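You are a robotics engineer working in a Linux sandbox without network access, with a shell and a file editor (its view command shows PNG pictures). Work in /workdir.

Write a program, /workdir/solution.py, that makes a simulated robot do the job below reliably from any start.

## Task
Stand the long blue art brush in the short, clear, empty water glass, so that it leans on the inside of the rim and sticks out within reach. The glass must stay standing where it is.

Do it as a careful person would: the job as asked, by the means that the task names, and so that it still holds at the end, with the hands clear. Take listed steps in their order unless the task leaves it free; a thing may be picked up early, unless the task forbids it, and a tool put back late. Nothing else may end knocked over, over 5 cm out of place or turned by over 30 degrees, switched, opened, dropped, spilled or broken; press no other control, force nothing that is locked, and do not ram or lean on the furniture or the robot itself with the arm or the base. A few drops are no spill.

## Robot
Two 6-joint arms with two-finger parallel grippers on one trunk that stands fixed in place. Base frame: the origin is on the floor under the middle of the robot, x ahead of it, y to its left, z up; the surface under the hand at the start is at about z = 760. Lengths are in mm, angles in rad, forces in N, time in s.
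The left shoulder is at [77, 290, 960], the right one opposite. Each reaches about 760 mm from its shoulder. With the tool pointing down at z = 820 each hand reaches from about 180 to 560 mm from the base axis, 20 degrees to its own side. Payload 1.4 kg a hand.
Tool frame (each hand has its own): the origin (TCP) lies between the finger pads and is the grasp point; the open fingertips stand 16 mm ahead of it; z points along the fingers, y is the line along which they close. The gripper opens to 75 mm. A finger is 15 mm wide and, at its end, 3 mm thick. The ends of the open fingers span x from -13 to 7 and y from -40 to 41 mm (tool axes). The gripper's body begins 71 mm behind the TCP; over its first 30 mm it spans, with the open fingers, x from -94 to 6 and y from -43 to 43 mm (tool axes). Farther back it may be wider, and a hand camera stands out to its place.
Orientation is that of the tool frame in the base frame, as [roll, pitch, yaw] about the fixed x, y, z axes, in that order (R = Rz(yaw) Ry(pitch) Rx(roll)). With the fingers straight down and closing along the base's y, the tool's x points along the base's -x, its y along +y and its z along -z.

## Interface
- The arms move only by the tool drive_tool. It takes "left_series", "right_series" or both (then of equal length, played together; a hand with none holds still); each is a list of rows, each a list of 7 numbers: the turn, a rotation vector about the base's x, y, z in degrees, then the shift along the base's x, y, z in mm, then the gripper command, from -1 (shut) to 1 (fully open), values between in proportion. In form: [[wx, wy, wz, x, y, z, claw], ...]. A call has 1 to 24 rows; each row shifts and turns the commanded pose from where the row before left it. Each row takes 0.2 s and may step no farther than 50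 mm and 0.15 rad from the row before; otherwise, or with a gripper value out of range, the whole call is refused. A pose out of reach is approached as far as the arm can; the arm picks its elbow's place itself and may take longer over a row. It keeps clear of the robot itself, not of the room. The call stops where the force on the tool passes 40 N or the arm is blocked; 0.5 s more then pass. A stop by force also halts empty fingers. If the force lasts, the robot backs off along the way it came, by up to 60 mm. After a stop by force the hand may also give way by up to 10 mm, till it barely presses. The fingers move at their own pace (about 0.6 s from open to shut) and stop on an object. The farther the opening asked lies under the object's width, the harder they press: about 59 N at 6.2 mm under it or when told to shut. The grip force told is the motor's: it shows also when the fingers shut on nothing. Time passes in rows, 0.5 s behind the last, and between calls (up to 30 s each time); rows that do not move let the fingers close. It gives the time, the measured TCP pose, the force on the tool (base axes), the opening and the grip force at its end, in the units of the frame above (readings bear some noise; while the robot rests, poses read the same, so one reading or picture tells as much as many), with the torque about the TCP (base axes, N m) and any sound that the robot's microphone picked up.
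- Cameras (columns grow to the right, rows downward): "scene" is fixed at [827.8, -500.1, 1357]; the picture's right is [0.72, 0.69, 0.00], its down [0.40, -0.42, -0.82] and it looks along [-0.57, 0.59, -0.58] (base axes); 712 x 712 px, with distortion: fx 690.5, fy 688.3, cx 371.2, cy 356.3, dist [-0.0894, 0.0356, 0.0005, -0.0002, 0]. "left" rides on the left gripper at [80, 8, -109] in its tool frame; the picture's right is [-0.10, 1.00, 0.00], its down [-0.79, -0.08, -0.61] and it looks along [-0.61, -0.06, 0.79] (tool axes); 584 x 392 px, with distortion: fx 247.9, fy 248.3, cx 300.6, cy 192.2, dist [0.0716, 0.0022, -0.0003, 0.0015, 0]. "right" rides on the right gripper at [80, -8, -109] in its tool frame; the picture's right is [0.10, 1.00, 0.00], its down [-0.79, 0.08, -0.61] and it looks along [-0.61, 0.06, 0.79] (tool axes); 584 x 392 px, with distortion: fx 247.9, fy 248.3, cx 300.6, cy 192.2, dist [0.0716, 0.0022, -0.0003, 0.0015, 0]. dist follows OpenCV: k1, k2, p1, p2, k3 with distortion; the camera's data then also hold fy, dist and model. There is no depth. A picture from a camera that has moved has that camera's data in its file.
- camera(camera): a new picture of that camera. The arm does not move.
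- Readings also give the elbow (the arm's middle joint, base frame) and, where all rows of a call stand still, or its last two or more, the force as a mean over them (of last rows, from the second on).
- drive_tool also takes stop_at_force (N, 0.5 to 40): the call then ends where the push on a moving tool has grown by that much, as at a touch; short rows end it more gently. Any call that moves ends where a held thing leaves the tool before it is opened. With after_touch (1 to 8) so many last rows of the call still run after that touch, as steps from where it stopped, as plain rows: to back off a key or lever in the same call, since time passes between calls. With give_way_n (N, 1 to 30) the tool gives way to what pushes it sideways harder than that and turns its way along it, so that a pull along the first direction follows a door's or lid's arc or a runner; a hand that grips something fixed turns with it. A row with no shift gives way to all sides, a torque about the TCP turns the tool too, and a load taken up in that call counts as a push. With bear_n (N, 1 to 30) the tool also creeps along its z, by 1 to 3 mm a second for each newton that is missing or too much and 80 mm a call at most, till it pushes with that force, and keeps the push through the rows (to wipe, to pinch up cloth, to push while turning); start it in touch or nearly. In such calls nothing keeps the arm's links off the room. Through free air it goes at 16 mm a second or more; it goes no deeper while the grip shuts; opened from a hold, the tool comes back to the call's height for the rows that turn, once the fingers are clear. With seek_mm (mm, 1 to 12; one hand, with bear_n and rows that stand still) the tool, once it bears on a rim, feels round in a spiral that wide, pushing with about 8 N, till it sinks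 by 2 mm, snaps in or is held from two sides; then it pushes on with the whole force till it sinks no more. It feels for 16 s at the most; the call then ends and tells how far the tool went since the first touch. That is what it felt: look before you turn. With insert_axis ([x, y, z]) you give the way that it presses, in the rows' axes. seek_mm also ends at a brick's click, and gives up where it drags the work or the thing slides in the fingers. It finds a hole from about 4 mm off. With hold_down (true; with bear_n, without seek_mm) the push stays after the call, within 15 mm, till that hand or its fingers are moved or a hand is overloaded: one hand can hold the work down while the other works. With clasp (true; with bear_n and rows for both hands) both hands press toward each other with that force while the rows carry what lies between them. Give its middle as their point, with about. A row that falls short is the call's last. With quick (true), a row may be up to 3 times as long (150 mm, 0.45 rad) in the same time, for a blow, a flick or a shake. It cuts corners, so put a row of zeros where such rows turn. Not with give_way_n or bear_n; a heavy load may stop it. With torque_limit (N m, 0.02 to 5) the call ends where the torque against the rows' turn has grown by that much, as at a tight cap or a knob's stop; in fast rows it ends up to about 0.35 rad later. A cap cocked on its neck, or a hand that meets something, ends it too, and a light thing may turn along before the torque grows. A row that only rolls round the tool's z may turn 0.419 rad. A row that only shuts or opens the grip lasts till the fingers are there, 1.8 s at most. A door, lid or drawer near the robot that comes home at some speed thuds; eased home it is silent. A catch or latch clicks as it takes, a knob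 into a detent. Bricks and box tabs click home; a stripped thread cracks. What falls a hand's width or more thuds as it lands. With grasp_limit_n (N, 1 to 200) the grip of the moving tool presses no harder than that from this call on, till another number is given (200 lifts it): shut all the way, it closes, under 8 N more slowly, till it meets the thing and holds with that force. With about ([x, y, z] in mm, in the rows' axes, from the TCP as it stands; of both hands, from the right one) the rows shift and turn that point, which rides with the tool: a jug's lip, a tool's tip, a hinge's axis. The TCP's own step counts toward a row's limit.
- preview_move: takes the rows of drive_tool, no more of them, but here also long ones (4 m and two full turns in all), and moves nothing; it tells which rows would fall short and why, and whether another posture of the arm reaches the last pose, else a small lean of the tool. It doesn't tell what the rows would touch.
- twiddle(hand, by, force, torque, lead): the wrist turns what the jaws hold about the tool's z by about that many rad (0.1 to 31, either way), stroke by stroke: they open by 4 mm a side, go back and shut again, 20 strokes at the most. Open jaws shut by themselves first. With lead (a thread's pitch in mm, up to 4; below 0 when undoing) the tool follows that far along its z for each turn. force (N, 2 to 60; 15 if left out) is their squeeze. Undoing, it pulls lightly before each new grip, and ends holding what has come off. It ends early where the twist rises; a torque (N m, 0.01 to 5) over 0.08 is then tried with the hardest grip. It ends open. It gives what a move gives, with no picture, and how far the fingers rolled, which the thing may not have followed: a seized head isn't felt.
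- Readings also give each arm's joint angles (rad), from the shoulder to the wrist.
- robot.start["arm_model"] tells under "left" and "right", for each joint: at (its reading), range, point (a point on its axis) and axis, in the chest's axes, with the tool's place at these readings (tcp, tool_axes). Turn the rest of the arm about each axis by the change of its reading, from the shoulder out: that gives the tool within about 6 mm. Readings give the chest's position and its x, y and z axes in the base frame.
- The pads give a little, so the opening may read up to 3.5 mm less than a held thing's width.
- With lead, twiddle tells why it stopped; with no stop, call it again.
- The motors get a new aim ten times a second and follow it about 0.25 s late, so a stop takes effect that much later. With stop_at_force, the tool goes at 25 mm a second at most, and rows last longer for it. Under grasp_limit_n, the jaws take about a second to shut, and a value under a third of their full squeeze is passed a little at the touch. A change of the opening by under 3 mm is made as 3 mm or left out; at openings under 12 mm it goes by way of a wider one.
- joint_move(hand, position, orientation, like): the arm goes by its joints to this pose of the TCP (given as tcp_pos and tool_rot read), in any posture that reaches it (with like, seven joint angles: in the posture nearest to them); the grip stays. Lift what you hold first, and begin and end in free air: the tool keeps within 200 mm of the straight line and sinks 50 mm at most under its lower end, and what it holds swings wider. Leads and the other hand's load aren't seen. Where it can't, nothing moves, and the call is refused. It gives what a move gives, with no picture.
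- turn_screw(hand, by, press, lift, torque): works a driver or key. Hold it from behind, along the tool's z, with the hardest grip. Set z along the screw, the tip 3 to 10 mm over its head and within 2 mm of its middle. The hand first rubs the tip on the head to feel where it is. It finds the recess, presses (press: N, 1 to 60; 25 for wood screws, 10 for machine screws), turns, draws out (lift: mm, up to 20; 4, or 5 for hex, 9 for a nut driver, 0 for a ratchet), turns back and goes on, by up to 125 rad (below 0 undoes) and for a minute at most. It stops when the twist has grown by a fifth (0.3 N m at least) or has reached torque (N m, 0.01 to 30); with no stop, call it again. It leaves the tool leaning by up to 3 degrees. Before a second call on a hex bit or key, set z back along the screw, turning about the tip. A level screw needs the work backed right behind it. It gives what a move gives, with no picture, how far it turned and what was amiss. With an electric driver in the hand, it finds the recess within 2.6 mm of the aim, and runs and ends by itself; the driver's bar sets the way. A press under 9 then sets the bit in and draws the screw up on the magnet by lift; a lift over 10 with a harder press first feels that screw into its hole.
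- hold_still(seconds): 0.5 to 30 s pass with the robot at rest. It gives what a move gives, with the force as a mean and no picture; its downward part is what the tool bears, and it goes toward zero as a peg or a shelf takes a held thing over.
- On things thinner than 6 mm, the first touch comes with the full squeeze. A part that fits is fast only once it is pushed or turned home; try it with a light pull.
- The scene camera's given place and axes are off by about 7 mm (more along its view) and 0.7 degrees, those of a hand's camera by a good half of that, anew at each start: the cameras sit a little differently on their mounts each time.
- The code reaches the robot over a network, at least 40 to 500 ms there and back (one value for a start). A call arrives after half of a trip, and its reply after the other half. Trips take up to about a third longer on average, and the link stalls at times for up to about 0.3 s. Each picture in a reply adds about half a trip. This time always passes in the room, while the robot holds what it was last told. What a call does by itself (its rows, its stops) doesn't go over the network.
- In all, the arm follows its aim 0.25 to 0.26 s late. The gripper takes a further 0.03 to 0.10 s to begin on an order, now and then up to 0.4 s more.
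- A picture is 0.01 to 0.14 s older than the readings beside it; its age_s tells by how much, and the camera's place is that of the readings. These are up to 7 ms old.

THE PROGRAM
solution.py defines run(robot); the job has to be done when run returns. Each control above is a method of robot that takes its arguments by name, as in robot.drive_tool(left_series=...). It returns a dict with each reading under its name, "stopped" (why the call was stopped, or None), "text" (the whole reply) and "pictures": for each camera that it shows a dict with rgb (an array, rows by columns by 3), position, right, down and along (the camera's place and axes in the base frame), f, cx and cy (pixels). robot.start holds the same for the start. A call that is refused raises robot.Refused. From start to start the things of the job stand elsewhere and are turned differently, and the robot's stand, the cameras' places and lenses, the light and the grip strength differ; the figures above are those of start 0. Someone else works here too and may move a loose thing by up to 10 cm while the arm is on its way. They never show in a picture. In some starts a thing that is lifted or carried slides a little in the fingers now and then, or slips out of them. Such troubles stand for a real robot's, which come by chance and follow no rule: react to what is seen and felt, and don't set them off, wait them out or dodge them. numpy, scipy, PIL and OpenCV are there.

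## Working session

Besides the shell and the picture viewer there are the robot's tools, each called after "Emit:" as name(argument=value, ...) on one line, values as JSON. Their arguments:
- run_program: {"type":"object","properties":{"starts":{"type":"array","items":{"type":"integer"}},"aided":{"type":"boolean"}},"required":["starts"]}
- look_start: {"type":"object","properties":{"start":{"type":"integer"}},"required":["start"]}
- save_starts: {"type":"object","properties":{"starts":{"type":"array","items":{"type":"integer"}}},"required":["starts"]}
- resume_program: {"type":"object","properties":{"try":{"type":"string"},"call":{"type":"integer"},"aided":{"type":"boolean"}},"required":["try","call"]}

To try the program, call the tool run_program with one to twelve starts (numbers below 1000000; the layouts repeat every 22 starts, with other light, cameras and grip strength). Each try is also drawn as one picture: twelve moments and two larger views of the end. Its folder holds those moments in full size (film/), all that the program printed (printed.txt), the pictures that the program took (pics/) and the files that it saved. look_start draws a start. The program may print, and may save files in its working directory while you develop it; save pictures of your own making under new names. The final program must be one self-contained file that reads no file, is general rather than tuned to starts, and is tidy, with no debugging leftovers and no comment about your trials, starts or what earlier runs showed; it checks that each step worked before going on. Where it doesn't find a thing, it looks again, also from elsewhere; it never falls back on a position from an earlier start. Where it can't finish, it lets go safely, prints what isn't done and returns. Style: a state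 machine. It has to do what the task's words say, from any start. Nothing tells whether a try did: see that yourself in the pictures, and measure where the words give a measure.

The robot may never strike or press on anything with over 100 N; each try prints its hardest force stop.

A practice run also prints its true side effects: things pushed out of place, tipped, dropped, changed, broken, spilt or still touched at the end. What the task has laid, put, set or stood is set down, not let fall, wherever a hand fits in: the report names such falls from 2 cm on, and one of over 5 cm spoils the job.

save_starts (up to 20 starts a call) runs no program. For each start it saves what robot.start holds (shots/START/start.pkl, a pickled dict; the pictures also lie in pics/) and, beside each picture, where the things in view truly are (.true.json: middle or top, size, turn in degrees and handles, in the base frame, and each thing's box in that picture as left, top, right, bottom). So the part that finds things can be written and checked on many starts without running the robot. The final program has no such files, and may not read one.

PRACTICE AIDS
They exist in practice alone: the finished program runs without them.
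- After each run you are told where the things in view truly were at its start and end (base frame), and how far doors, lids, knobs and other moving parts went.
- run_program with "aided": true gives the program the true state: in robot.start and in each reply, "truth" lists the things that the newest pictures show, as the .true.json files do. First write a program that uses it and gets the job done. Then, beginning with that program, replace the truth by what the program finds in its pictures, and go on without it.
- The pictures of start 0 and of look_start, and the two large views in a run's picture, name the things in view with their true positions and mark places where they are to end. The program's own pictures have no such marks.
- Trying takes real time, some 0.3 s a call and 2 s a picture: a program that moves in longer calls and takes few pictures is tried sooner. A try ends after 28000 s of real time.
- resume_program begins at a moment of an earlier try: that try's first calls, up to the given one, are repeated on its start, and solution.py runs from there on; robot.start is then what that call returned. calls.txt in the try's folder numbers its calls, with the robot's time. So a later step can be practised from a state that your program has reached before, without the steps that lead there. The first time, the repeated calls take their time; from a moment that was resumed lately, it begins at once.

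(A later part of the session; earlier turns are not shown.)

```bash
cd /workdir && cat src/c_arm.py src/d_plan.py
```

```text
# --------------------------------------------------------------------- arm

FULL_OPENING = 75.0
POST_FRONT = 50.0
PLATE_FRONT, PLATE_TOP = 195.0, 900.0


@lru_cache
def hand_spheres(opening):
    """Spheres (x, y, z, radius) in the tool frame that cover the fingers, the gripper and the camera."""
    fingers = []
    for z, radius, back in ((12, 4, -7), (4, 4.5, -14), (-6, 6, -22), (-18, 8, -34), (-32, 10.5, -50), (-48, 13, -82)):
        for x in np.linspace(6 - radius, back, 2 + int((6 - radius - back) / (1.5 * radius))):
            fingers += [(x, side * (opening / 2 + radius - 0.5), z, radius) for side in (-1, 1)]
    body = [(x, y, -82, 22) for x in (-14, -44, -76) for y in (-34, 0, 34)]
    wrist = [(-44, 0, -110, 34), (-44, 0, -140, 34), (-44, 0, -170, 36)]
    camera = [(15, 0, -124, 10), (35, 0, -122, 10), (55, 0, -121, 10), (88, 0, -119, 22)]
    return np.array(fingers + body + wrist + camera, float)


HAND_SPHERES = len(hand_spheres(0.0))
FINGER_SPHERES = HAND_SPHERES - 16
GRIPPER_SPHERES = FINGER_SPHERES + 9


class Arm:
    """Kinematics of one arm: a turret, three parallel joints, then wrist yaw and roll."""

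    TURRET_TO_SHOULDER = 20.0
    UPPER_ARM = 264.0
    FOREARM = np.hypot(245.0, 60.0)
    FOREARM_KINK = np.arctan2(60.0, 245.0)
    WRIST_LINK = 74.0
    WRIST_IN_TOOL = np.array([-44.0, 0.0, -166.3])

    def __init__(self, side, start):
        model = start["arm_model"][side]
        self.side = side
        self.sign = 1.0 if side == "left" else -1.0
        self.turret = np.array(start["chest position"]) + (*model["point"][0][:2], 0.0)
        self.low, self.high = np.delete(np.array(model["range"]), 2, 0).T

    def joints(self, pose):
        """The joint angles for poses (..., ), and by how much the arm could still stretch there."""
        wrist = pose.p + pose.R @ self.WRIST_IN_TOOL - self.turret
        x, z = pose.R[..., 0], pose.R[..., 2]
        azimuth = np.arctan2(wrist[..., 1], wrist[..., 0])
        outward, sideways = heading(azimuth), heading(azimuth + np.pi / 2)
        pitch = np.pi / 2 - np.arctan2(np.sum(z * outward, -1), -z[..., 2])
        yaw = np.arcsin(np.clip(np.sum(z * sideways, -1), -1.0, 1.0))
        under = -outward * np.sin(pitch)[..., None] - UP * np.cos(pitch)[..., None]
        roll = np.arctan2(np.sum(x * np.cross(z, under), -1), np.sum(x * under, -1))
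        out = norm(wrist[..., :2]) - self.TURRET_TO_SHOULDER - self.WRIST_LINK * np.cos(pitch)
        rise = wrist[..., 2] + self.WRIST_LINK * np.sin(pitch)
        a, b, c = self.UPPER_ARM, self.FOREARM, np.hypot(out, rise)
        shoulder = np.pi / 2 - np.arctan2(rise, out) - np.arccos(np.clip((a * a + c * c - b * b) / (2 * a * c), -1, 1))
        elbow = np.pi + self.FOREARM_KINK - np.arccos(np.clip((a * a + b * b - c * c) / (2 * a * b), -1, 1))
        q = [-self.sign * azimuth, shoulder, elbow, pitch - shoulder - elbow + np.pi / 2,
             np.pi / 2 + self.sign * yaw, -self.sign * roll]
        return np.stack(q, -1), a + b - c

    def links(self, q):
        """Shoulder, elbow, wrist pitch and wrist yaw points, the wrist yaw axis and the tool's pose."""
        azimuth = -self.sign * q[..., 0]
        outward, sideways = heading(azimuth), heading(azimuth + np.pi / 2)

        def sloping(dip):
            return outward * np.cos(dip)[..., None] - UP * np.sin(dip)[..., None]

        forearm_dip = q[..., 1] + q[..., 2] - np.pi / 2
        pitch = forearm_dip + q[..., 3]
        shoulder = self.turret + self.TURRET_TO_SHOULDER * outward
        elbow = shoulder + self.UPPER_ARM * sloping(q[..., 1] - np.pi / 2)
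        knuckle = elbow + self.FOREARM * sloping(forearm_dip - self.FOREARM_KINK)
        wrist = knuckle + self.WRIST_LINK * sloping(pitch)
        yaw, roll = (self.sign * (q[..., 4] - np.pi / 2))[..., None], (-self.sign * q[..., 5])[..., None]
        z = sloping(pitch) * np.cos(yaw) + sideways * np.sin(yaw)
        under = sloping(pitch + np.pi / 2)
        x = under * np.cos(roll) + np.cross(z, under) * np.sin(roll)
        R = np.stack([x, np.cross(z, x), z], -1)
        return shoulder, elbow, knuckle, wrist, -under, Pose(wrist - R @ self.WRIST_IN_TOOL, R)

    def pose(self, q):
        return self.links(q)[-1]

    def slack(self, pose):
        """Room left to the nearest limit, in rad; 100 mm of stretch count as 1 rad."""
        q, stretch = self.joints(pose)
        return np.minimum(np.minimum(q - self.low, self.high - q).min(-1), stretch / 100.0)

    def spheres(self, pose, opening):
        """Spheres that cover the hand, then the arm, at these poses."""
        shoulder, elbow, knuckle, wrist, yaw_axis, _ = self.links(self.joints(pose)[0])
        parts = [(wrist + 45 * yaw_axis, 36), (wrist + 75 * yaw_axis, 36), (knuckle + 35 * yaw_axis, 36)]
        parts += [(knuckle + share * (elbow - knuckle), 44) for share in np.linspace(0, 1, 6)]
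        parts += [(elbow + share * (shoulder - elbow), 44) for share in (0.25, 0.5, 0.75, 1.0)]
        links = np.stack([np.insert(centre, 3, radius, -1) for centre, radius in parts], -2)
        return np.concatenate([carried(pose, hand_spheres(opening)), links], -2)


def glass_gap(spheres, glass):
    """How far the spheres (..., n, 4) stay from the glass, taken as a solid cylinder."""
    beside = norm(spheres[..., :2] - glass[:2]) - GLASS_RADIUS
    above = spheres[..., 2] - RIM_Z
    outside = np.hypot(np.maximum(beside, 0), np.maximum(above, 0)) + np.minimum(np.maximum(beside, above), 0)
    return (outside - spheres[..., 3]).min(-1)


def table_gap(spheres):
    return (spheres[..., 2] - spheres[..., 3]).min(-1) - TABLE_Z


def trunk_gap(spheres):
    """How far the spheres stay from the plate that bears the arms, and ahead of the post on it."""
    x, _, z, radius = np.moveaxis(spheres, -1, 0)
    return (np.minimum(np.maximum(x - PLATE_FRONT, z - PLATE_TOP), x - POST_FRONT) - radius).min(-1)


def spheres_gap(spheres, others):
    a, b = spheres[..., :3], others[:, :3]
    square = np.sum(a * a, -1)[..., None] - 2 * a @ b.T + np.sum(b * b, -1)
    return (np.sqrt(np.maximum(square, 0.0)) - spheres[..., None, 3] - others[:, 3]).min((-1, -2))


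def carried(pose, spheres):
    """Spheres given in the tool frame, at these poses."""
    centres = pose.p[..., None, :] + spheres[:, :3] @ np.swapaxes(pose.R, -1, -2)
    return np.concatenate([centres, np.broadcast_to(spheres[:, 3:], (*centres.shape[:-1], 1))], -1)


def brush_spheres(brush, count=12, radius=BRUSH_RADIUS):
    return np.c_[along(brush, np.linspace(0.0, BRUSH_LENGTH, count)), np.full(count, radius)]


def standing_zone(glass):
    """Spheres that cover a brush standing in the glass, to whichever side it leans."""
    return np.c_[ring(glass + 70.0 * UP, 6, 50.0), np.full(6, 50.0)]


def shifted(pose, shift):
    return Pose(pose.p + shift, pose.R)


def pick(poses, index):
    return Pose(poses.p[index], poses.R[index])


def to_tool(pose, brush):
    return Brush((brush.butt - pose.p) @ pose.R, brush.axis @ pose.R)


def to_base(pose, held):
    return Brush(pose.p + pose.R @ held.butt, pose.R @ held.axis)


def shortfall(value, wanted):
    """0 where the value is as wanted or more, rising to 1 where it is 0."""
    return np.maximum(1 - value / wanted, 0.0) ** 2



# ---------------------------------------------------------------- planning

PINCH_OPENING = 34.0
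RELEASE_OPENING = 60.0
PINCH_DEPTH = 11.5
HOVER_HEIGHT = 60.0
GLASS_DEPTH = RIM_Z - GLASS_FLOOR_Z
APPROACH_DEPTH = -62.0
LEAN = np.radians(13.0)
SWINGS = np.radians((0.0, 18.0, 36.0, 54.0, 72.0, 90.0))

Grasp = namedtuple("Grasp", "bristles_down reach camera_down pitch roll")
Grasp.__doc__ = """Which end goes into the glass, how far from that end the fingers pinch, whether the hand's
camera is on the side of that end, and how the hand tilts along the brush (pitch) and about it (roll)."""


def lower_end(brush, grasp):
    """The end that goes into the glass, and the direction from there up the brush."""
    if grasp.bristles_down:
        return brush.butt + BRUSH_LENGTH * brush.axis, -brush.axis
    return brush.butt, brush.axis


def pinch_place(grasp):
    """How far from the free end of the handle the fingers pinch."""
    return BRUSH_LENGTH - grasp.reach if grasp.bristles_down else grasp.reach


def grasp_pose(brush, grasp):
    """The tool's pose for this grasp; its roll may be an array."""
    tip, up = lower_end(brush, grasp)
    x = unit((-up if grasp.camera_down else up) * (1, 1, 0))
    rolled = turn(np.multiply.outer(grasp.roll, x)) @ np.stack([x, np.cross(-UP, x), -UP], 1)
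    return Pose(tip + grasp.reach * up - PINCH_DEPTH * rolled[..., 2], rolled @ turn((0.0, -grasp.pitch, 0.0)))


def hover_pose(arm, pose, height=HOVER_HEIGHT):
    """Above the pose, drawn in toward the shoulder as far as the arm's length calls for."""
    inward = unit((arm.turret - pose.p) * (1, 1, 0))
    raised = shifted(pose, height * UP)
    return shifted(raised, inward * np.clip(14.0 - arm.joints(raised)[1], 0.0, 20.0)[..., None])


def swung(held, grasp, angle):
    """The held brush after its lower end has swung that far about the pinch, away from the hand."""
    axis = turn((0.0, -angle if grasp.camera_down else angle, 0.0)) @ held.axis
    return Brush(along(held, pinch_place(grasp)) - pinch_place(grasp) * axis, axis)


def seated(held, grasp):
    """The held brush, moved to pass through the fingertips."""
    return Brush(np.array([0.0, 0.0, PINCH_DEPTH]) - pinch_place(grasp) * held.axis, held.axis)


def swing_spheres(held, grasp):
    """Spheres in the tool frame over all the places that the brush takes if its weight swings it in the fingers."""
    return np.concatenate([brush_spheres(swung(held, grasp, angle), 5, 8.0) for angle in SWINGS])


def tip_offset(up, depth):
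    """From the glass's axis to the tip, so that the part of the brush in the glass has most room all round."""
    slope = up * (1, 1, 0) / up[..., 2:]
    return -slope * np.clip(depth, 0.0, GLASS_DEPTH) * 0.47


def insertion_pose(R, held, grasp, glass, depth):
    """The tool's pose, turned as R, with the held brush's tip that far below the rim."""
    tip, up = lower_end(held, grasp)
    return Pose(glass + tip_offset(R @ up, depth) - depth * UP - R @ tip, R)


def standing_turns(held, grasp, step):
    """Orientations of the tool that stand the held brush up, and how much each is disliked.

    A lean toward one finger is liked: the opening finger then lowers the brush
    onto the rim. A slant between the fingers is not, since the brush may swing out of it.
    """
    up = lower_end(held, grasp)[1]
    side = unit(np.array([0.0, 1.0, 0.0]) - up * up[1])
    azimuth, lean, slant = grid(np.arange(0, 2 * np.pi, step), np.radians((-19, -13, -7, 0, 7, 13, 19)),
                                np.radians((-12, -6, 0, 6, 12)))
    level = heading(azimuth)
    ahead = np.cross(UP, level)
    frames = np.stack([np.broadcast_to(UP, level.shape), level, ahead], 2)
    R = turn(lean[:, None] * ahead + slant[:, None] * level) @ frames @ np.stack([up, side, np.cross(up, side)])
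    return R, 0.5 * ((np.abs(lean) - LEAN) / 0.15) ** 2 + 0.5 * (slant / 0.11) ** 2


def sight_points(R, held, grasp, glass):
    """The poses over the glass and in it, each with the points of brush and rim that the cameras need to see."""
    tip, up = lower_end(held, grasp)
    stretch = tip + np.outer((60.0, 80.0, 100.0) if grasp.bristles_down else (0.0, 40.0, 80.0), up)
    sights = []
    for depth in (APPROACH_DEPTH / 2, GLASS_DEPTH):
        pose = insertion_pose(R, held, grasp, glass, depth)
        points = pose.p[..., None, :] + stretch @ np.swapaxes(R, -1, -2)
        sights.append((pose, np.concatenate([points, np.broadcast_to(ring(glass, 6), (*R.shape[:-2], 6, 3))], -2)))
    return sights


def insertion_costs(arm, R, held, grasp, glass, eyes):
    """The cost of inserting with each of these orientations; infinite where that can't be done."""
    approach, final = (insertion_pose(R, held, grasp, glass, depth) for depth in (APPROACH_DEPTH, GLASS_DEPTH))
    slack = np.minimum.reduce([arm.slack(pose) for pose in (approach, final, shifted(final, -30.0 * R[..., 2]))])
    costs = np.full(len(R), np.inf)
    able = np.flatnonzero(slack > 0.05)
    spheres = arm.spheres(pick(final, able), RELEASE_OPENING)
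    room, height, behind = glass_gap(spheres, glass), table_gap(spheres), trunk_gap(spheres[:, :HAND_SPHERES])
    cost = 4 * shortfall(slack[able], 0.3) + 8 * shortfall(room, 32.0) + 4 * shortfall(height, 85.0)
    cost += 2 * shortfall(behind, 80.0)
    for pose, points in sight_points(R[able], held, grasp, glass):
        for eye in eyes:
            cost += 1.5 * np.mean(sight_gap(eye, points, arm.spheres(pose, 9.0)) < 10.0, -1)
    costs[able] = np.where((room > 10.0) & (height > 32.0) & (behind > 20.0), cost, np.inf)
    return costs


def plan_insertion(arm, held, grasp, glass, eyes, near=None):
    """The best orientation to insert with, and its cost; near is an orientation to keep close to."""
    R, dislike = standing_turns(held, grasp, np.radians(10.0 if near is None else 5.0))
    if near is not None:
        dislike += 3 * norm(rotvec_between(near, R))
    costs = insertion_costs(arm, R, held, grasp, glass, eyes) + dislike
    return R[costs.argmin()], costs.min()


def route(arm, start, goal, glass, obstacles, load=np.zeros((1, 4))):
    """Poses from start to goal, bowed in the joints so as to keep clear of everything; None if that fails.

    obstacles are spheres in the room, load are spheres in the tool frame.
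    While the glass is unknown (None), the path keeps above the height of its rim.
    """
    wanted = np.array([90.0, 30.0, 100.0, 70.0, 60.0, 45.0])
    needed = np.array([35.0, 0.0, 45.0, 20.0, 15.0, 6.0])
    weights = np.array([1.0, 0.3, 1.0, 1.0, 0.5, 1.0]) / 40.0
    first, last = arm.joints(start)[0], arm.joints(goal)[0]
    share, waves = np.linspace(0.0, 1.0, 33)[:, None], np.arange(1, 5)

    def joints(bows):
        return first + share * (last - first) + np.sin(np.pi * share * waves) @ bows.reshape(-1, 6)

    def gaps(bows):
        q = joints(bows)
        path = arm.pose(q)
        own, cargo = arm.spheres(path, PINCH_OPENING), carried(path, load)
        both = np.concatenate([cargo, own], 1)
        return np.stack([table_gap(own), table_gap(cargo),
                         table_gap(both) + TABLE_Z - RIM_Z if glass is None else glass_gap(both, glass),
                         spheres_gap(both, obstacles), trunk_gap(both[:, :len(load) + HAND_SPHERES]),
                         300.0 * np.minimum(q - arm.low, arm.high - q).min(1)], 1)

    def errors(bows):
        return np.r_[(np.maximum(wanted - gaps(bows), 0.0) * weights).ravel(), 4.0 * bows * np.repeat(waves, 6)]

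    for shoulder_lift in (0.0, 0.3, 0.6):
        bows = np.zeros(6 * len(waves))
        bows[1] = -shoulder_lift
        bows += least_squares(lambda change: errors(bows + change), 0.0 * bows, ftol=0.005, max_nfev=20).x
        found = gaps(bows)
        if np.all(found.min(0) > np.minimum(found[[0, -1]].min(0), needed) - 4.0):
            return arm.pose(joints(bows))
    return None


def grasp_options(arm, brush, glass):
    """For each way to pinch, the roll that costs least, as (cost, grasp)."""
    rolls = np.radians(np.arange(-28.0, 28.1, 2.0))
    for bristles_down, camera_down, reach, pitch in product(
            (False, True), (False, True), (142.0, 152.0, 162.0, 182.0), np.radians((-15, 0, 10, 20, 30, 40))):
        grasp = Grasp(bristles_down, reach, camera_down, pitch, rolls)
        pose = grasp_pose(brush, grasp)
        hover = hover_pose(arm, pose)
        slack = np.minimum(arm.slack(pose), arm.slack(hover))
        if slack.max() < 0.06:
            continue
        spheres = arm.spheres(pose, PINCH_OPENING)
        room = np.minimum(glass_gap(spheres, glass), glass_gap(arm.spheres(hover, PINCH_OPENING), glass))
        height = np.minimum(table_gap(spheres[:, FINGER_SPHERES:]), trunk_gap(spheres[:, :HAND_SPHERES]))
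        cost = (4 * shortfall(slack, 0.22) + 8 * shortfall(room, 60.0) + 3 * shortfall(height, 45.0)
                + (rolls / 0.2) ** 2 + ((pitch - 0.15) / 0.45) ** 2 + ((reach - 142.0) / 25.0) ** 2 + 2.5 * bristles_down)
        cost[(slack < 0.06) | (room < 18.0) | (height < 15.0)] = np.inf
        if np.isfinite(cost.min()):
            yield cost.min(), grasp._replace(roll=rolls[cost.argmin()])


def plan_job(arms, brush, glass, eye, tried):
    """The arm, grasp and orientation at the glass that serve the pick and the insertion best, or None.

    tried counts how often each arm has already used each way to pinch.
    """
    options = sorted(((cost + 0.7 * tried[arm, grasp[:4]], arm, grasp) for arm in arms
                      for cost, grasp in grasp_options(arm, brush, glass)), key=lambda option: option[0])
    plans, best = [], np.inf
    for cost, arm, grasp in options:
        if cost > best + 0.5:
            break
        R, insertion_cost = plan_insertion(arm, to_tool(grasp_pose(brush, grasp), brush), grasp, glass, [eye])
        if np.isfinite(insertion_cost):
            plans.append((cost + insertion_cost, arm, grasp, R))
            best = min(best, cost + insertion_cost)
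    for _, arm, grasp, R in sorted(plans, key=lambda plan: plan[0])[:8]:
        pose = grasp_pose(brush, grasp)
        held = to_tool(pose, brush)
        other_shoulder = np.r_[arm.turret * (1, -1, 1), 60.0][None]
        if route(arm, hover_pose(arm, pose), insertion_pose(R, held, grasp, glass, APPROACH_DEPTH), glass,
                 other_shoulder, swing_spheres(held, grasp)):
            return arm, grasp, R
    return None


def plan_lookouts(arm, mount, glass, obstacles, sights, scene_eye):
    """Poses from which this arm's camera sees the insertion past its own fingers, best first.

    mount is the camera's pose in the tool frame, obstacles are spheres to keep
    clear of, and sights are pairs of spheres and the points to be seen past them.
    """
    azimuth, elevation, distance, aside = grid(
        np.radians(np.arange(0.0, 360.0, 12.0)), np.radians((28, 38, 48, 58)), (240.0, 280.0, 330.0, 390.0, 460.0),
        np.radians((-34.0, -26.0, 26.0, 34.0)))
    back = heading(azimuth) * np.cos(elevation)[:, None] + UP * np.sin(elevation)[:, None]
    eye = glass + distance[:, None] * back
    level = heading(azimuth - np.pi / 2)
    in_camera = unit(np.stack([np.tan(aside), np.full_like(aside, -0.3), np.ones_like(aside)], 1))
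    right = unit(np.cross((0.0, 1.0, 0.0), in_camera))
    R = (np.stack([-back, level, np.cross(-back, level)], 2)
         @ np.stack([in_camera, right, np.cross(in_camera, right)], 1) @ mount.R.T)
    poses = Pose(eye - R @ mount.p, R)
    slack = arm.slack(poses)
    able = np.flatnonzero(slack > 0.1)
    poses, eye = pick(poses, able), eye[able]
    spheres = arm.spheres(poses, 0.0)
    room, behind = spheres_gap(spheres, obstacles), trunk_gap(spheres[:, :HAND_SPHERES])
    crossing = np.sin(angle_between((eye - glass) * (1, 1, 0), (scene_eye - glass) * (1, 1, 0)))
    cost = (2 * shortfall(slack[able], 0.3) + 6 * shortfall(room, 90.0) + 2 * shortfall(behind, 85.0)
            + 2 * (1 - crossing) ** 2 + distance[able] / 150.0 + ((elevation[able] - 0.66) / 0.3) ** 2)
    for hiding, points in sights:
        cost += 3 * np.mean(sight_gap(eye, points, hiding) < 10.0, -1)
        cost += 3 * np.mean(sight_gap(scene_eye, points, spheres) < 25.0, -1)
    cost[(room < 35.0) | (table_gap(spheres) < 140.0) | (behind < 25.0)] = np.inf
    return [pick(poses, index) for index in np.argsort(cost) if np.isfinite(cost[index])]


def overlook_pose(arm, x, y):
    """Fingers down, high over the table on this arm's side, with the camera turned to the table's middle."""
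    p = np.array([x, arm.sign * y, TABLE_Z + 250.0])
    behind = unit((p - (650.0, 0.0, 0.0)) * (1, 1, 0))
    return Pose(p, np.stack([behind, np.cross(-UP, behind), -UP], 1))
```

```bash
cd /workdir && cat src/e_rig.py src/z_debug.py dev/build.sh dev/replay.py
```

```text
# ------------------------------------------------------------------- robot

class Halted(Exception):
    """A move was stopped or refused, or ended far from its aim."""


class Rig:
    """The robot with its latest readings, and the pose and opening last asked of each hand."""

    def __init__(self, robot):
        self.robot = robot
        self.reading = dict(robot.start)
        self.arms = [Arm(side, robot.start) for side in ("left", "right")]
        self.aim = {arm: self.pose(arm) for arm in self.arms}
        self.opening = {arm: self.width(arm) for arm in self.arms}

    def pose(self, arm):
        return Pose(np.array(self.reading[arm.side + "_tcp_pos"], float),
                    Rotation.from_euler("xyz", self.reading[arm.side + "_tool_rot"]).as_matrix())

    def width(self, arm):
        return float(self.reading[arm.side + "_gripper_width"])

    def spheres(self, arm):
        return arm.spheres(self.pose(arm), self.width(arm))

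    def other(self, arm):
        return self.arms[1 - self.arms.index(arm)]

    def mount(self, arm):
        """The pose of the hand's camera in the tool frame."""
        start = self.robot.start
        picture = start["pictures"][arm.side]
        R = Rotation.from_euler("xyz", start[arm.side + "_tool_rot"]).as_matrix()
        axes = np.stack([picture["right"], picture["down"], picture["along"]], 1)
        return Pose((np.array(picture["position"]) - start[arm.side + "_tcp_pos"]) @ R, R.T @ axes)

    def look(self, arm=None):
        """A new view from this arm's camera, or else from the scene camera."""
        name = arm.side if arm else "scene"
        picture = self.robot.camera(camera=name)["pictures"][name]
        parts = [self.spheres(each) for each in self.arms]
        if arm is None:
            return View(picture, np.concatenate(parts))
        parts[self.arms.index(arm)] = self.spheres(arm)[:GRIPPER_SPHERES]
        pose = self.pose(arm)
        return View(picture, np.concatenate(parts), pose.p + pose.R @ arm.WRIST_IN_TOOL)

    def drive(self, arm, rows):
        for first in range(0, len(rows), 24):
            try:
                reply = self.robot.drive_tool(**{arm.side + "_series": rows[first:first + 24]})
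            except self.robot.Refused as refusal:
                self.aim[arm] = self.pose(arm)
                raise Halted(str(refusal)) from None
            self.reading.update(reply)
            if reply["stopped"]:
                self.aim[arm] = self.pose(arm)
                raise Halted(reply["stopped"])

    def follow(self, arm, path, pace=25.0, opening=None):
        """Go through the poses of the path at about pace mm a row, easing in and out."""
        if opening is not None:
            self.opening[arm] = opening
        p = np.vstack([self.aim[arm].p, path.p])
        R = np.concatenate([[self.aim[arm].R], path.R.reshape(-1, 3, 3)])
        effort = np.maximum(norm(np.diff(p, axis=0)), 280.0 * norm(rotvec_between(R[:-1], R[1:]))) / pace + 1e-6
        effort = np.r_[0.0, np.cumsum(effort)]
        speed = np.r_[0.5, np.ones(int(effort[-1])), 0.5]
        marks = np.r_[0.0, np.cumsum(speed)] * effort[-1] / speed.sum()
        p = np.stack([np.interp(marks, effort, column) for column in p.T], 1)
        R = Slerp(effort, Rotation.from_matrix(R))(np.minimum(marks, effort[-1])).as_matrix()
        claw = np.full(len(speed), 2 * self.opening[arm] / FULL_OPENING - 1)
        self.aim[arm] = Pose(p[-1], R[-1])
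        self.drive(arm, np.c_[np.degrees(rotvec_between(R[:-1], R[1:])), np.diff(p, axis=0), claw].tolist())
        if norm(self.pose(arm).p - p[-1]) > 45.0:
            self.aim[arm] = self.pose(arm)
            raise Halted("the hand fell short of its aim")

    def nudge(self, arm, target, pace=12.0):
        """Move the aim by what the read pose lacks to the target, which makes up for the joints' friction."""
        now, aim = self.pose(arm), self.aim[arm]
        lead = aim.p - now.p
        lead *= min(1.0, 16.0 / max(norm(lead), 1e-6))
        self.follow(arm, Pose(target.p + lead, target.R @ now.R.T @ aim.R), pace)

    def settle(self, arm, target, pace=12.0, tolerance=2.0):
        for _ in range(3):
            self.nudge(arm, target, pace)
            if norm(self.pose(arm).p - target.p) < tolerance:
                break

    def grip(self, arm, opening, rows=1):
        """Open or shut the fingers to this width, over so many rows, and let them get there."""
        widths = np.r_[np.linspace(self.width(arm), opening, rows + 1)[1:], opening, opening]
        self.opening[arm] = opening
        self.drive(arm, [[0.0] * 6 + [float(np.clip(2 * width / FULL_OPENING - 1, -1, 1))] for width in widths])



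# ---- dev hook
import pickle as _pk
np.set_printoptions(precision=1,suppress=True,linewidth=200)
_LOG=[];_TR={};_N=[0]
def _truth():
    b=_TR.get('art brush');g=_TR.get('brush water glass')
    return b,g
class _Spy:
    def __init__(s,r): s._r=r;s.start=r.start;s.Refused=r.Refused;s._note(r.start)
    def _note(s,rep):
        for t in rep.get('truth') or []: _TR[t['name']]=t
    def __getattr__(s,n):
        f=getattr(s._r,n)
        def g(**k):
            rep=f(**k);s._note(rep);_N[0]+=1
            if n=='drive_tool':
                h='left' if 'left_series' in k else 'right'
                J=_JOB[0];arm=J.rig.arms[h=='right']
                print('   #%d %s rows %d t %.1f'%(_N[0],h,len(k[h+'_series']),rep['clock']),'p',np.array(rep[h+'_tcp_pos']),'lag',np.array(rep[h+'_tcp_pos'])-J.rig.aim[arm].p,'F',rep[h+'_wrist_force'],'w',rep[h+'_gripper_width'],rep['stopped'] or '',[l for l in rep['text'].split('\n') if 'sound' in l or 'short' in l] or '')
            return rep
        return g
_JOB=[None]
_View=View
class View(_View):
    def __init__(s,pic,sph,tcp=None):
        _View.__init__(s,pic,sph,tcp);s.n=_N[0]
        _LOG.append(('view',s.n,{k:v for k,v in pic.items() if k!='rgb'},sph,tcp,dict(_TR)))
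_see_brush=see_brush
def see_brush(view,guess,*a,**k):
    r=_see_brush(view,guess,*a,**k)
    _LOG.append(('see_brush',view.n,tuple(guess),a,k))
    return r
_see_rim=see_rim
def see_rim(view,glass):
    r=_see_rim(view,glass);_LOG.append(('see_rim',view.n,glass))
    if r is None or r.cover<.55: print('     rim #%d'%view.n,'hand' if view.on_hand else 'scene',r and ('%.2f'%r.cover,r.ring.mean(0)-glass))
    return r
_Fit=Fit
class Fit(_Fit):
    def __init__(s,*a,**k):
        _Fit.__init__(s,*a,**k)
        c=along(s.brush,112.5)
        print('     seen',[('#%d'%v.n,'hand' if v.on_hand else 'scene',h and ([int(x) for x in h.span],list(h.marks),int(h.strength)),r and round(float(r.cover),2)) for v,h,r in s.sightings])
        print('     FIT mis %.1f'%s.misfit,'mid',c,'d',c-along(s.guess,112.5),'dang %.1f'%np.degrees(angle_between(s.brush.axis,s.guess.axis)),'glass',s.glass[:2],'corr',[(np.degrees(Rotation.from_matrix(R).as_rotvec()),t) for R,t in s.corrections])
        b,g=_truth()
        if not s.lying:
            bd=_JOB[0].grasp;J=_JOB[0];P=J.rig.pose(J.arm)
            print('       depth/astray/tip/rim',np.array(fitting(s.brush,bd,s.glass)),'pinch in tool',along(to_tool(P,s.brush),pinch_place(bd)),'axis',100*to_tool(P,s.brush).axis,'lean %.1f az %.0f'%(np.degrees(np.arccos(abs(s.brush.axis[2]))),np.degrees(np.arctan2(s.brush.axis[1],s.brush.axis[0]))))
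        if b and g:
            print('       TRUE',b['centre'],b['yaw'],b['tilt'],b['size'],b['foot_top_z'],g['centre'][:2],'rel err',(c-s.glass*(1,1,0))-(np.array(b['centre'])-np.array(g['centre'])*(1,1,0)))
_plan_job=plan_job
def plan_job(*a,**k):
    r=_plan_job(*a,**k)
    if r: print('     PLAN',r[0].side,r[1]._replace(pitch=round(np.degrees(r[1].pitch)),roll=round(np.degrees(r[1].roll))))
    return r
def run(robot):
    J=Job(_Spy(robot));_JOB[0]=J
    try: J.run()
    finally: _pk.dump(_LOG,open('log.pkl','wb'))
#!/bin/bash
cd /workdir
cat src/a_head.py src/b_vision.py src/c_arm.py src/d_plan.py src/e_rig.py src/f_job.py > solution.py
[ "$1" = dbg ] && cat src/z_debug.py >> solution.py
python3 -c "import ast;ast.parse(open('solution.py').read())"; wc -l solution.py
import sys,glob,json,pickle;sys.path.insert(0,'/workdir/dev')
from PIL import Image
from montage import mont
exec(''.join(open(f'/workdir/src/{n}.py').read() for n in('a_head','b_vision','c_arm','d_plan','e_rig','f_job')))
np.set_printoptions(precision=1,suppress=True,linewidth=190)
class Run:
    def __init__(s,d):
        s.d=glob.glob(f'/workdir/runs/{int(d):03d}_*')[0];s.log=pickle.load(open(s.d+'/log.pkl','rb'))
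        files=[f for f in sorted(glob.glob(s.d+'/pics/*.png')) if '/000_' not in f]
        s.views={e[1]:(e,f) for e,f in zip([e for e in s.log if e[0]=='view'],files)}
    def view(s,n):
        e,f=s.views[n];pic=dict(e[2]);pic['rgb']=np.array(Image.open(f).convert('RGB'))
        v=View(pic,e[3],e[4]);v.rgb=pic['rgb'];v.truth=e[5];v.n=n;return v
    def calls(s,kind,n): return [e[2:] for e in s.log if e[0]==kind and e[1]==n]
def draw(v,pts,col,im,k,r=1):
    for p in v.project(np.asarray(pts,float).reshape(-1,3)): cv2.circle(im,tuple(np.rint((p+.5)*k-.5).astype(int)),r,col,-1)
def picture(R,n,k=2,crop=None):
    v=R.view(n);im=cv2.resize(v.rgb,None,fx=k,fy=k,interpolation=cv2.INTER_CUBIC)
    for (g,) in R.calls('see_rim',n)[-1:]:
        r=see_rim(v,g)
        if r: draw(v,r.ring,(255,0,0),im,k)
    for g,a,kw in R.calls('see_brush',n)[:1]:
        g=Brush(*g);draw(v,along(g,np.arange(0,226,15.)),(255,255,0),im,k)
        b=see_brush(v,g,*a,**kw)
        if b:
            for m in b.marks.values(): draw(v,v.origin+100*m,(0,255,0),im,k,3)
    if crop:
        c=v.project(np.array(crop,float));h=330
        im=cv2.getRectSubPix(im,(2*h,2*h),tuple(map(float,np.clip(c*k,h,v.size*k-h))))
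    cv2.putText(im,str(n),(5,25),0,.8,(255,0,255),2)
    return im
if __name__=='__main__':
    R=Run(sys.argv[1]);Image.fromarray(mont([picture(R,int(n),float(sys.argv[2])) for n in sys.argv[3:]],2)).save('/workdir/dev/a.png')
```

```bash
cd /workdir && cat src/f_job.py
```

```text
# ----------------------------------------------------------- state machine

Fitting = namedtuple("Fitting", "depth astray tip_room rim_room")
Fitting.__doc__ = """How far the brush's tip is below the rim and off its best line, and how much
room the brush has to the glass's wall at its tip and where it passes the rim."""


def fitting(brush, grasp, glass):
    tip, up = lower_end(brush, grasp)
    depth = RIM_Z - tip[2]
    wall = np.interp(depth, (0.0, GLASS_DEPTH), (RIM_RADIUS - 1.5, GLASS_FLOOR_RADIUS))
    crossing = tip + up * max(depth, 0.0) / max(up[2], 0.1)
    return Fitting(depth, norm((tip - glass - tip_offset(up, depth))[:2]), wall - 1.5 - norm((tip - glass)[:2]),
                   RIM_RADIUS - 1.5 - BRUSH_RADIUS - norm((crossing - glass)[:2]))


def standing_brush(grasp, glass, lean, azimuth):
    """A brush on the floor of the glass that leans so far to that side."""
    up = heading(azimuth) * np.sin(lean) + UP * np.cos(lean)
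    tip = glass + tip_offset(up, GLASS_DEPTH) - GLASS_DEPTH * UP
    return Brush(tip + BRUSH_LENGTH * up, -up) if grasp.bristles_down else Brush(tip, up)


class Job:
    """Each state is a method that does one step, checks it and returns the next state, or None at the end."""

    MOST_STEPS = 90
    MOST_ENTRIES = 6
    STAGES = (-22.0, 30.0, 80.0, GLASS_DEPTH - 2.0)

    def __init__(self, robot):
        self.rig = Rig(robot)
        self.scene_eye = np.array(robot.start["pictures"]["scene"]["position"], float)
        self.glass = None             # the middle of the rim
        self.brush = None             # the brush where it lies
        self.held = None              # the brush in the tool frame, while it is gripped
        self.may_stand = False        # the brush left the fingers at the glass and was not found lying since
        self.arm = self.grasp = self.insertion_turn = self.picked_at = None
        self.lookouts = []            # poses for the free hand's camera, the one in use first
        self.rims = {}                # the last sighting of the rim from the scene camera and from a hand
        self.tried = Counter()
        self.entries = 0              # tries at the glass with the present grip
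        self.trouble = "the brush is not in the glass"

    @property
    def watcher(self):
        return self.rig.other(self.arm)

    def run(self):
        state = self.survey
        for _ in range(self.MOST_STEPS):
            print(state.__name__)
            try:
                state = state()
            except Halted as halt:
                state = self.setback(f"a move was halted ({halt})", self.recover)
            if state is None:
                return
        self.give_up()

    def setback(self, trouble, next_state):
        print(f"  {trouble}")
        self.trouble = trouble
        return next_state

    # -- states

    def survey(self):
        """Find the glass and the lying brush, from ever more places."""
        rim = handle = None
        for view in self.vantages():
            if rim is None:
                found = self.rim_in(view, anywhere=True)
                rim, self.glass = (Sighting(view, None, found), rim_centre(found)) if found else (None, None)
            if handle is None and (found := search_brush(view)) and not self.may_be_standing(view, found[1]):
                guess, handle = found[0], Sighting(view, found[1], None)
            if rim and handle:
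                sightings = [handle._replace(rim=rim.rim)] if rim.view is handle.view else [handle, rim]
                fit = Fit(sightings, guess, self.glass, Doubt(40.0, 0.3, 40.0))
                self.brush, self.glass = fit.brush, fit.glass
                return self.plan
        return self.setback("the brush was not found on the table" if rim else "the glass was not found", self.give_up)

    def plan(self):
        """Choose the arm, the grasp, the way into the glass and the places to watch it from."""
        plan = plan_job(self.rig.arms, self.brush, self.glass, self.scene_eye, self.tried)
        if plan is None:
            return self.setback("neither hand can take the brush where it lies and reach the glass", self.give_up)
        self.arm, self.grasp, self.insertion_turn = plan
        self.tried[self.arm, self.grasp[:4]] += 1
        pose = grasp_pose(self.brush, self.grasp)
        self.choose_lookouts(to_tool(pose, self.brush), [pose, hover_pose(self.arm, pose)])
        return self.post_lookout

    def post_lookout(self):
        """Bring the free hand to where its camera sees the rim."""
        if not self.go_to_lookout():
            return self.setback("the free hand found no place from which it sees the glass",
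                                self.put_back if self.held else self.step_back)
        view = self.rig.look(self.watcher)
        if self.glass_moved(self.rig.look(), view):
            return self.replan if self.held else self.plan
        if self.rim_in(view) is None:
            self.drop_lookout()
            return self.post_lookout
        return self.carry if self.held else self.approach

    def approach(self):
        """Hover over the brush and check that it, and the glass, are still as planned."""
        self.travel(self.arm, hover_pose(self.arm, grasp_pose(self.brush, self.grasp)), PINCH_OPENING)
        views = [self.rig.look(self.arm), self.rig.look()]
        if not self.find_lying_brush(views, 40.0):
            return self.setback("the brush is not where it was", self.survey)
        self.may_stand = False
        pose = grasp_pose(self.brush, self.grasp)
        room = glass_gap(self.arm.spheres(pose, PINCH_OPENING), self.glass)
        if self.glass_moved(views[1]) or self.arm.slack(pose) < 0.02 or room < 10.0:
            return self.plan
        return self.descend

    def descend(self):
        """Straddle the brush, with a look on the way down and another when the fingertips touch the table."""
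        rig, arm = self.rig, self.arm
        rig.settle(arm, shifted(grasp_pose(self.brush, self.grasp), 26.0 * UP), tolerance=5.0)
        if not self.find_lying_brush([rig.look(arm)], 15.0):
            return self.setback("the brush is not under the hand", self.step_back)
        target = grasp_pose(self.brush, self.grasp)
        rig.settle(arm, shifted(target, 16.0 * UP), tolerance=4.0)
        self.touch_down(target)
        if not self.find_lying_brush([rig.look(arm)], 12.0):
            return self.setback("the brush is not under the hand", self.step_back)
        aside = along(to_tool(rig.pose(arm), self.brush), pinch_place(self.grasp))[1]
        if abs(aside) > PINCH_OPENING / 2 - BRUSH_RADIUS:
            return self.setback("the brush is not between the fingers", self.step_back)
        return self.pinch

    def pinch(self):
        """Shut the fingers and lift; the opening tells whether the brush came along."""
        rig, arm = self.rig, self.arm
        lying = to_tool(rig.pose(arm), self.brush)
        axis, place = unit(lying.axis * (1, 0, 1)), pinch_place(self.grasp)
        self.held, self.entries = Brush(along(lying, place) * (1, 0, 1) - place * axis, axis), 0
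        self.picked_at = rig.pose(arm)
        rig.grip(arm, 0.0, rows=4)
        if self.holding():
            rig.follow(arm, hover_pose(arm, self.picked_at), pace=12.0)
        return self.carry if self.holding() else self.recover

    def carry(self):
        """Turn the brush upright on the way to a place well above the glass."""
        if self.glass_moved(self.rig.look()):
            return self.replan
        self.travel(self.arm, insertion_pose(self.insertion_turn, self.held, self.grasp, self.glass, APPROACH_DEPTH))
        return self.aim if self.holding() else self.recover

    def aim(self):
        """Measure how the brush now sits in the fingers, and turn the hand to suit."""
        rig, arm = self.rig, self.arm
        scene, side = rig.look(), rig.look(self.watcher)
        if self.glass_moved(scene, side):
            return self.replan
        pose = rig.pose(arm)
        guesses = [to_base(pose, swung(self.held, self.grasp, angle)) for angle in (*SWINGS, -SWINGS[1])]
        fit = self.measure(chain([scene, side], self.other_lookouts()), guesses, Doubt(14.0, 0.5, 25.0))
        if not self.holding():
            return self.recover
        if fit is None:
            return self.setback("the held brush could not be measured against the glass", self.replan)
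        self.held, self.glass = to_tool(pose, fit.brush), fit.glass
        R, cost = plan_insertion(arm, seated(self.held, self.grasp), self.grasp, self.glass, [self.scene_eye], pose.R)
        if np.isinf(cost) or norm(rotvec_between(pose.R, R)) > 0.25:
            return self.replan
        rig.nudge(arm, insertion_pose(R, self.held, self.grasp, self.glass, self.STAGES[0] - 10.0))
        return self.insert

    def insert(self):
        """Lower the brush in stages, measuring it against the rim after each, till its tip is at the glass's floor."""
        rig, arm = self.rig, self.arm
        stage = self.STAGES[0]
        for _ in range(10):
            self.bring_tip(stage)
            if not self.holding():
                return self.recover
            pose = rig.pose(arm)
            fit = self.track(to_base(pose, self.held))
            if fit is None:
                return self.setback("the brush or the glass is not seen as expected", self.back_out)
            self.held, self.glass = to_tool(pose, fit.brush), fit.glass
            now = fitting(fit.brush, self.grasp, self.glass)
            room = min(now.tip_room, now.rim_room)
            if now.depth > 0.0 and room < -4.0:
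                return self.setback("the brush missed the opening", self.back_out)
            if now.depth > GLASS_DEPTH - 7.0:
                return self.release
            if now.astray < 7.0 or (now.depth > 0.0 and room > 13.0):
                stage = next((depth for depth in self.STAGES if depth > stage), stage)
        return self.setback("the brush could not be brought to the floor of the glass", self.back_out)

    def release(self):
        """Open slowly, so that the brush sinks against the rim, and draw the hand back off it."""
        rig, arm = self.rig, self.arm
        self.held, self.may_stand = None, True
        rig.grip(arm, RELEASE_OPENING, rows=8)
        pose = rig.aim[arm]
        back = [shifted(pose, length * (0.1 * UP - pose.R[:, 2])) for length in (80.0, 65.0, 50.0, 30.0)]
        rig.follow(arm, next((each for each in back if arm.slack(each) > 0.02), back[-1]), pace=10.0)
        self.clear_off(arm)
        return self.verify

    def verify(self):
        """See whether the brush stands on the floor of the glass and touches the rim from inside."""
        guesses = [standing_brush(self.grasp, self.glass, 0.0, 0.0)]
        guesses += [standing_brush(self.grasp, self.glass, 0.45, azimuth) for azimuth in np.arange(8) * np.pi / 4]
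        views = chain([self.rig.look(), self.rig.look(self.watcher)], self.other_lookouts())
        fit = self.measure(views, guesses, Doubt(30.0, 0.5, 25.0))
        if fit:
            now = fitting(fit.brush, self.grasp, fit.glass)
            if now.depth > GLASS_DEPTH - 25.0 and now.tip_room > -12.0 and abs(now.rim_room) < 9.0:
                return self.finish
        return self.setback("the brush was not seen standing in the glass", self.survey)

    def finish(self):
        with suppress(Halted):
            self.clear_off(self.watcher)
        print("Done: the brush stands in the glass and leans on the rim.")
        return None

    def back_out(self):
        """Lift the brush out of the glass for a new try."""
        self.lift_out()
        return self.replan

    def replan(self):
        """Plan the way into the glass anew for the brush as it is held; after many tries, take it anew."""
        self.entries += 1
        held = seated(self.held, self.grasp)
        self.insertion_turn, cost = plan_insertion(self.arm, held, self.grasp, self.glass, [self.scene_eye])
        if np.isinf(cost) or self.entries > self.MOST_ENTRIES:
            return self.setback("the brush can't be put into the glass as it is held", self.put_back)
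        self.choose_lookouts(held, [])
        return self.post_lookout

    def put_back(self):
        self.lay_down()
        return self.step_back

    def step_back(self):
        """Lift the empty hand off the table, to find everything anew."""
        pose = self.rig.pose(self.arm)
        if pose.p[2] < TABLE_Z + HOVER_HEIGHT:
            self.rig.follow(self.arm, hover_pose(self.arm, pose), opening=PINCH_OPENING)
        return self.survey

    def recover(self):
        """Go on after a halted move or a lost brush."""
        if self.holding():
            return self.back_out
        if self.held is None:
            return self.survey if self.arm is None else self.step_back
        at_glass = self.tip_over_glass()
        self.held = None
        if not at_glass:
            self.rig.grip(self.arm, PINCH_OPENING)
        return self.setback("the brush is not in the fingers", self.release if at_glass else self.step_back)

    def give_up(self):
        if self.holding():
            with suppress(Halted):
                self.lift_out()
                self.lay_down()
                self.step_back()
        print(f"Not done: the brush is not known to stand in the glass; {self.trouble}.")
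        return None

    # -- moves

    def travel(self, arm, goal, opening=None):
        """Take a hand to the goal, clear of the glass, the brush and the other arm."""
        rig = self.rig
        obstacles, load = [rig.spheres(rig.other(arm))], np.zeros((1, 4))
        if self.held and arm is self.arm:
            load = swing_spheres(self.held, self.grasp)
        elif self.held:
            obstacles.append(carried(rig.pose(self.arm), swing_spheres(self.held, self.grasp)))
        if self.may_stand and self.glass is not None:
            obstacles.append(standing_zone(self.glass))
        path = route(arm, rig.aim[arm], goal, self.glass, np.concatenate(obstacles), load)
        if path is None:
            raise Halted("no free way leads there")
        rig.follow(arm, path, pace=24.0 if self.held else 32.0, opening=opening)

    def touch_down(self, target):
        """Go down to the target and on till the table stops the hand, so that it rests there lightly."""
        rig, arm = self.rig, self.arm
        rig.nudge(arm, shifted(target, -3.0 * UP), pace=5.0)
        for _ in range(8):
            height = rig.pose(arm).p[2]
            if height < target.p[2] - 14.0:
                return
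            rig.follow(arm, shifted(rig.aim[arm], -5.0 * UP), pace=5.0)
            if height - rig.pose(arm).p[2] < 1.5:
                return

    def bring_tip(self, depth):
        """Shift the hand, without turning it, till the tip is on its line into the glass at this depth."""
        for _ in range(3):
            pose = self.rig.pose(self.arm)
            target = insertion_pose(pose.R, self.held, self.grasp, self.glass, depth)
            lacking = target.p - pose.p
            if norm(lacking[:2]) < 4.0 and -2.5 < lacking[2] < 7.0:
                return
            self.rig.nudge(self.arm, target, pace=8.0)

    def lift_out(self):
        pose = self.rig.pose(self.arm)
        rise = fitting(to_base(pose, self.held), self.grasp, self.glass).depth - APPROACH_DEPTH
        if self.tip_over_glass() and rise > 0.0:
            self.rig.follow(self.arm, shifted(self.rig.aim[self.arm], rise * UP), pace=10.0)

    def lay_down(self):
        """Lay the held brush where it was taken from, and let go."""
        self.travel(self.arm, hover_pose(self.arm, self.picked_at))
        self.touch_down(self.picked_at)
        self.held = None
        self.rig.grip(self.arm, PINCH_OPENING, rows=3)

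    def clear_off(self, arm):
        """Unless the hand is well clear of the glass and whatever stands in it, shift it the way that gains most room."""
        start = self.rig.aim[arm]
        azimuth, elevation, length = grid(np.radians(np.arange(0, 360, 20)), np.radians((0, 25, 50, 75)), (50.0, 90.0))
        ways = (heading(azimuth) * np.cos(elevation)[:, None] + UP * np.sin(elevation)[:, None]) * length[:, None]
        steps = start.p + ways[:, None] * np.linspace(0.0, 1.0, 5)[:, None]
        poses = Pose(steps, np.broadcast_to(start.R, (*steps.shape, 3)))
        spheres = arm.spheres(poses, self.rig.width(arm))
        room = np.minimum(spheres_gap(spheres, standing_zone(self.glass)), glass_gap(spheres, self.glass))
        free = np.minimum.reduce([spheres_gap(spheres, self.rig.spheres(self.rig.other(arm))),
                                  trunk_gap(spheres[..., :HAND_SPHERES, :]), 600.0 * arm.slack(poses)])[:, 1:]
        merit = np.where((free.min(1) > 15.0) & (room.min(1) > room[:, 0] - 1.0), room.mean(1), -np.inf)
        if room[0, 0] < 70.0 and np.isfinite(merit.max()):
            self.rig.follow(arm, shifted(start, ways[merit.argmax()]), pace=18.0)

    # -- the free hand's camera

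    def choose_lookouts(self, held, other_poses):
        """Rank the places for the free hand that are clear of the holding arm here, at the glass and at other_poses."""
        rig, arm = self.rig, self.arm
        over, *_ = poses = [insertion_pose(self.insertion_turn, held, self.grasp, self.glass, depth)
                            for depth in (APPROACH_DEPTH, GLASS_DEPTH)]
        obstacles = [arm.spheres(pose, PINCH_OPENING) for pose in (*poses, *other_poses, rig.pose(arm))]
        obstacles += [standing_zone(self.glass), carried(over, swing_spheres(held, self.grasp))]
        sights = [(arm.spheres(pose, 9.0), points)
                  for pose, points in sight_points(self.insertion_turn, held, self.grasp, self.glass)]
        self.lookouts = plan_lookouts(self.watcher, rig.mount(self.watcher), self.glass, np.concatenate(obstacles),
                                      sights, self.scene_eye)

    def drop_lookout(self):
        self.lookouts = [each for each in self.lookouts if norm(each.p - self.lookouts[0].p) > 90.0]

    def go_to_lookout(self):
        """Move the free hand to the best lookout that it can get to; False if there is none."""
        while self.lookouts:
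            with suppress(Halted):
                if norm(self.lookouts[0].p - self.rig.aim[self.watcher].p) > 1.0:
                    self.travel(self.watcher, self.lookouts[0], 0.0)
                return True
            self.drop_lookout()
        return False

    def other_lookouts(self):
        """Views of the glass from the next few lookouts."""
        for _ in range(3):
            self.drop_lookout()
            if self.go_to_lookout():
                yield self.rig.look(self.watcher)

    # -- looking

    def vantages(self):
        """Views of the table: first without moving, then with the hands drawn aside, then from over it."""
        rig = self.rig
        yield rig.look()
        for arm in rig.arms:
            yield rig.look(arm)
        for (x, y), arm in product(((270.0, 330.0), (290.0, 150.0), (420.0, 260.0)), rig.arms):
            pose = overlook_pose(arm, x, y)
            if self.may_stand and self.glass is not None:
                if spheres_gap(arm.spheres(pose, PINCH_OPENING), standing_zone(self.glass)) < 30.0:
                    continue
            with suppress(Halted):
                self.travel(arm, pose, PINCH_OPENING)
            yield rig.look()
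            yield rig.look(arm)

    def holding(self):
        return self.held is not None and 1.2 < self.rig.width(self.arm) < 13.0

    def tip_over_glass(self):
        tip = lower_end(to_base(self.rig.pose(self.arm), self.held), self.grasp)[0]
        return norm((tip - self.glass)[:2]) < 2 * GLASS_RADIUS

    def may_be_standing(self, view, handle):
        """Whether a brush that seems to lie may be the one that was left in the glass."""
        return self.may_stand and (self.glass is None or abs(handle.normal @ (self.glass - view.origin)) < 45.0)

    def last_rim(self, view):
        last = self.rims.get(view.on_hand)
        return last if last and norm(last.eye - view.origin) < 0.5 else None

    def rim_in(self, view, anywhere=False):
        """The rim as this view shows it. If much of it is hidden, but the rest is unmoved, the last sighting holds."""
        last = self.last_rim(view)
        rim = None if self.glass is None else see_rim(view, self.glass)
        if last and (rim is None or rim.cover < last.cover - 0.15) and score_rings(view, last.ring[None])[0] > 0.25:
            return last
        if anywhere and (rim is None or rim.cover < 0.55):
            rim = max(filter(None, (rim, search_rim(view))), key=lambda each: each.cover, default=None)
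        if rim:
            self.rims[view.on_hand] = rim
        return rim

    def glass_moved(self, *views):
        """Whether the first of these views that shows the glass has it elsewhere; its new place is then noted."""
        for view in views:
            last, rim = self.last_rim(view), self.rim_in(view, anywhere=True)
            if rim:
                shift = rim_shift(last, rim) if last else rim_centre(rim) - self.glass
                if norm(shift) < (12.0 if last else 55.0):
                    return False
                print("  the glass has moved")
                self.glass, self.rims = self.glass + shift, {view.on_hand: rim}
                return True
        return False

    def find_lying_brush(self, views, band):
        """Refine where the brush lies as the hand reads it; False unless the first view shows it within band."""
        sightings = [Sighting(view, see_brush(view, self.brush, band, 50.0), None) for view in views]
        if sightings[0].handle is None:
            return False
        fit = Fit(sightings, self.brush, self.glass, Doubt(band / 2, 0.1, 1.0))
        brush = fit.brush_as_read(0)
        ends = np.array([0.0, BRUSH_LENGTH])
        if fit.misfit > 6.0 or norm(along(brush, ends) - along(self.brush, ends)).max() > band + 15.0:
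            return False
        self.brush = brush
        return True

    def sightings(self, view, guesses, slack):
        """The different brushes that this view shows near the guesses, each together with the rim."""
        rim = self.rim_in(view)
        if rim is None:
            return []
        offset = rim.ring.mean(0) - self.glass
        handles = filter(None, (see_brush(view, Brush(guess.butt + offset, guess.axis), 30.0, slack) for guess in guesses))
        found = []
        for handle in sorted(handles, key=lambda handle: -handle.strength):
            if all(abs(handle.normal @ other.handle.normal) < 0.998 for other in found):
                marks = {place: ray for place, ray in handle.marks.items()
                         if not self.held or abs(place - pinch_place(self.grasp)) > 35.0}
                found.append(Sighting(view, handle._replace(marks=marks), rim))
        return found[:3]

    def first_fit(self, choices, guess, doubt):
        """The fit to the first set of sightings that agree with each other and with the guess, or None."""
        fits = (Fit(choice, guess, self.glass, doubt, pinch_place(self.grasp)) for choice in choices)
        return next((fit for fit in fits if fit.misfit < 4.0), None)

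    def measure(self, views, guesses, doubt):
        """Fit the upright brush and the glass to two of the views, taking no more of these than it needs."""
        earlier = []
        for view in views:
            latest = self.sightings(view, guesses, 40.0)
            pairs = [(a, b) for a, b in product(earlier, latest) if a.handle.marks or b.handle.marks]
            fit = self.first_fit(pairs, guesses[0], doubt)
            if fit:
                return fit
            earlier += latest
        return None

    def track(self, guess):
        """Follow the brush from where it was last measured; one view will do if the other doesn't show it."""
        views = (self.rig.look(self.watcher), self.rig.look())
        seen = [sighting for view in views for sighting in self.sightings(view, [guess], 20.0)]
        unmarked = [each._replace(handle=each.handle._replace(marks={})) for each in seen]
        return self.first_fit([seen, unmarked] if seen else [], guess, Doubt(4.0, 0.08, 2.0))


def run(robot):
    Job(robot).run()
```

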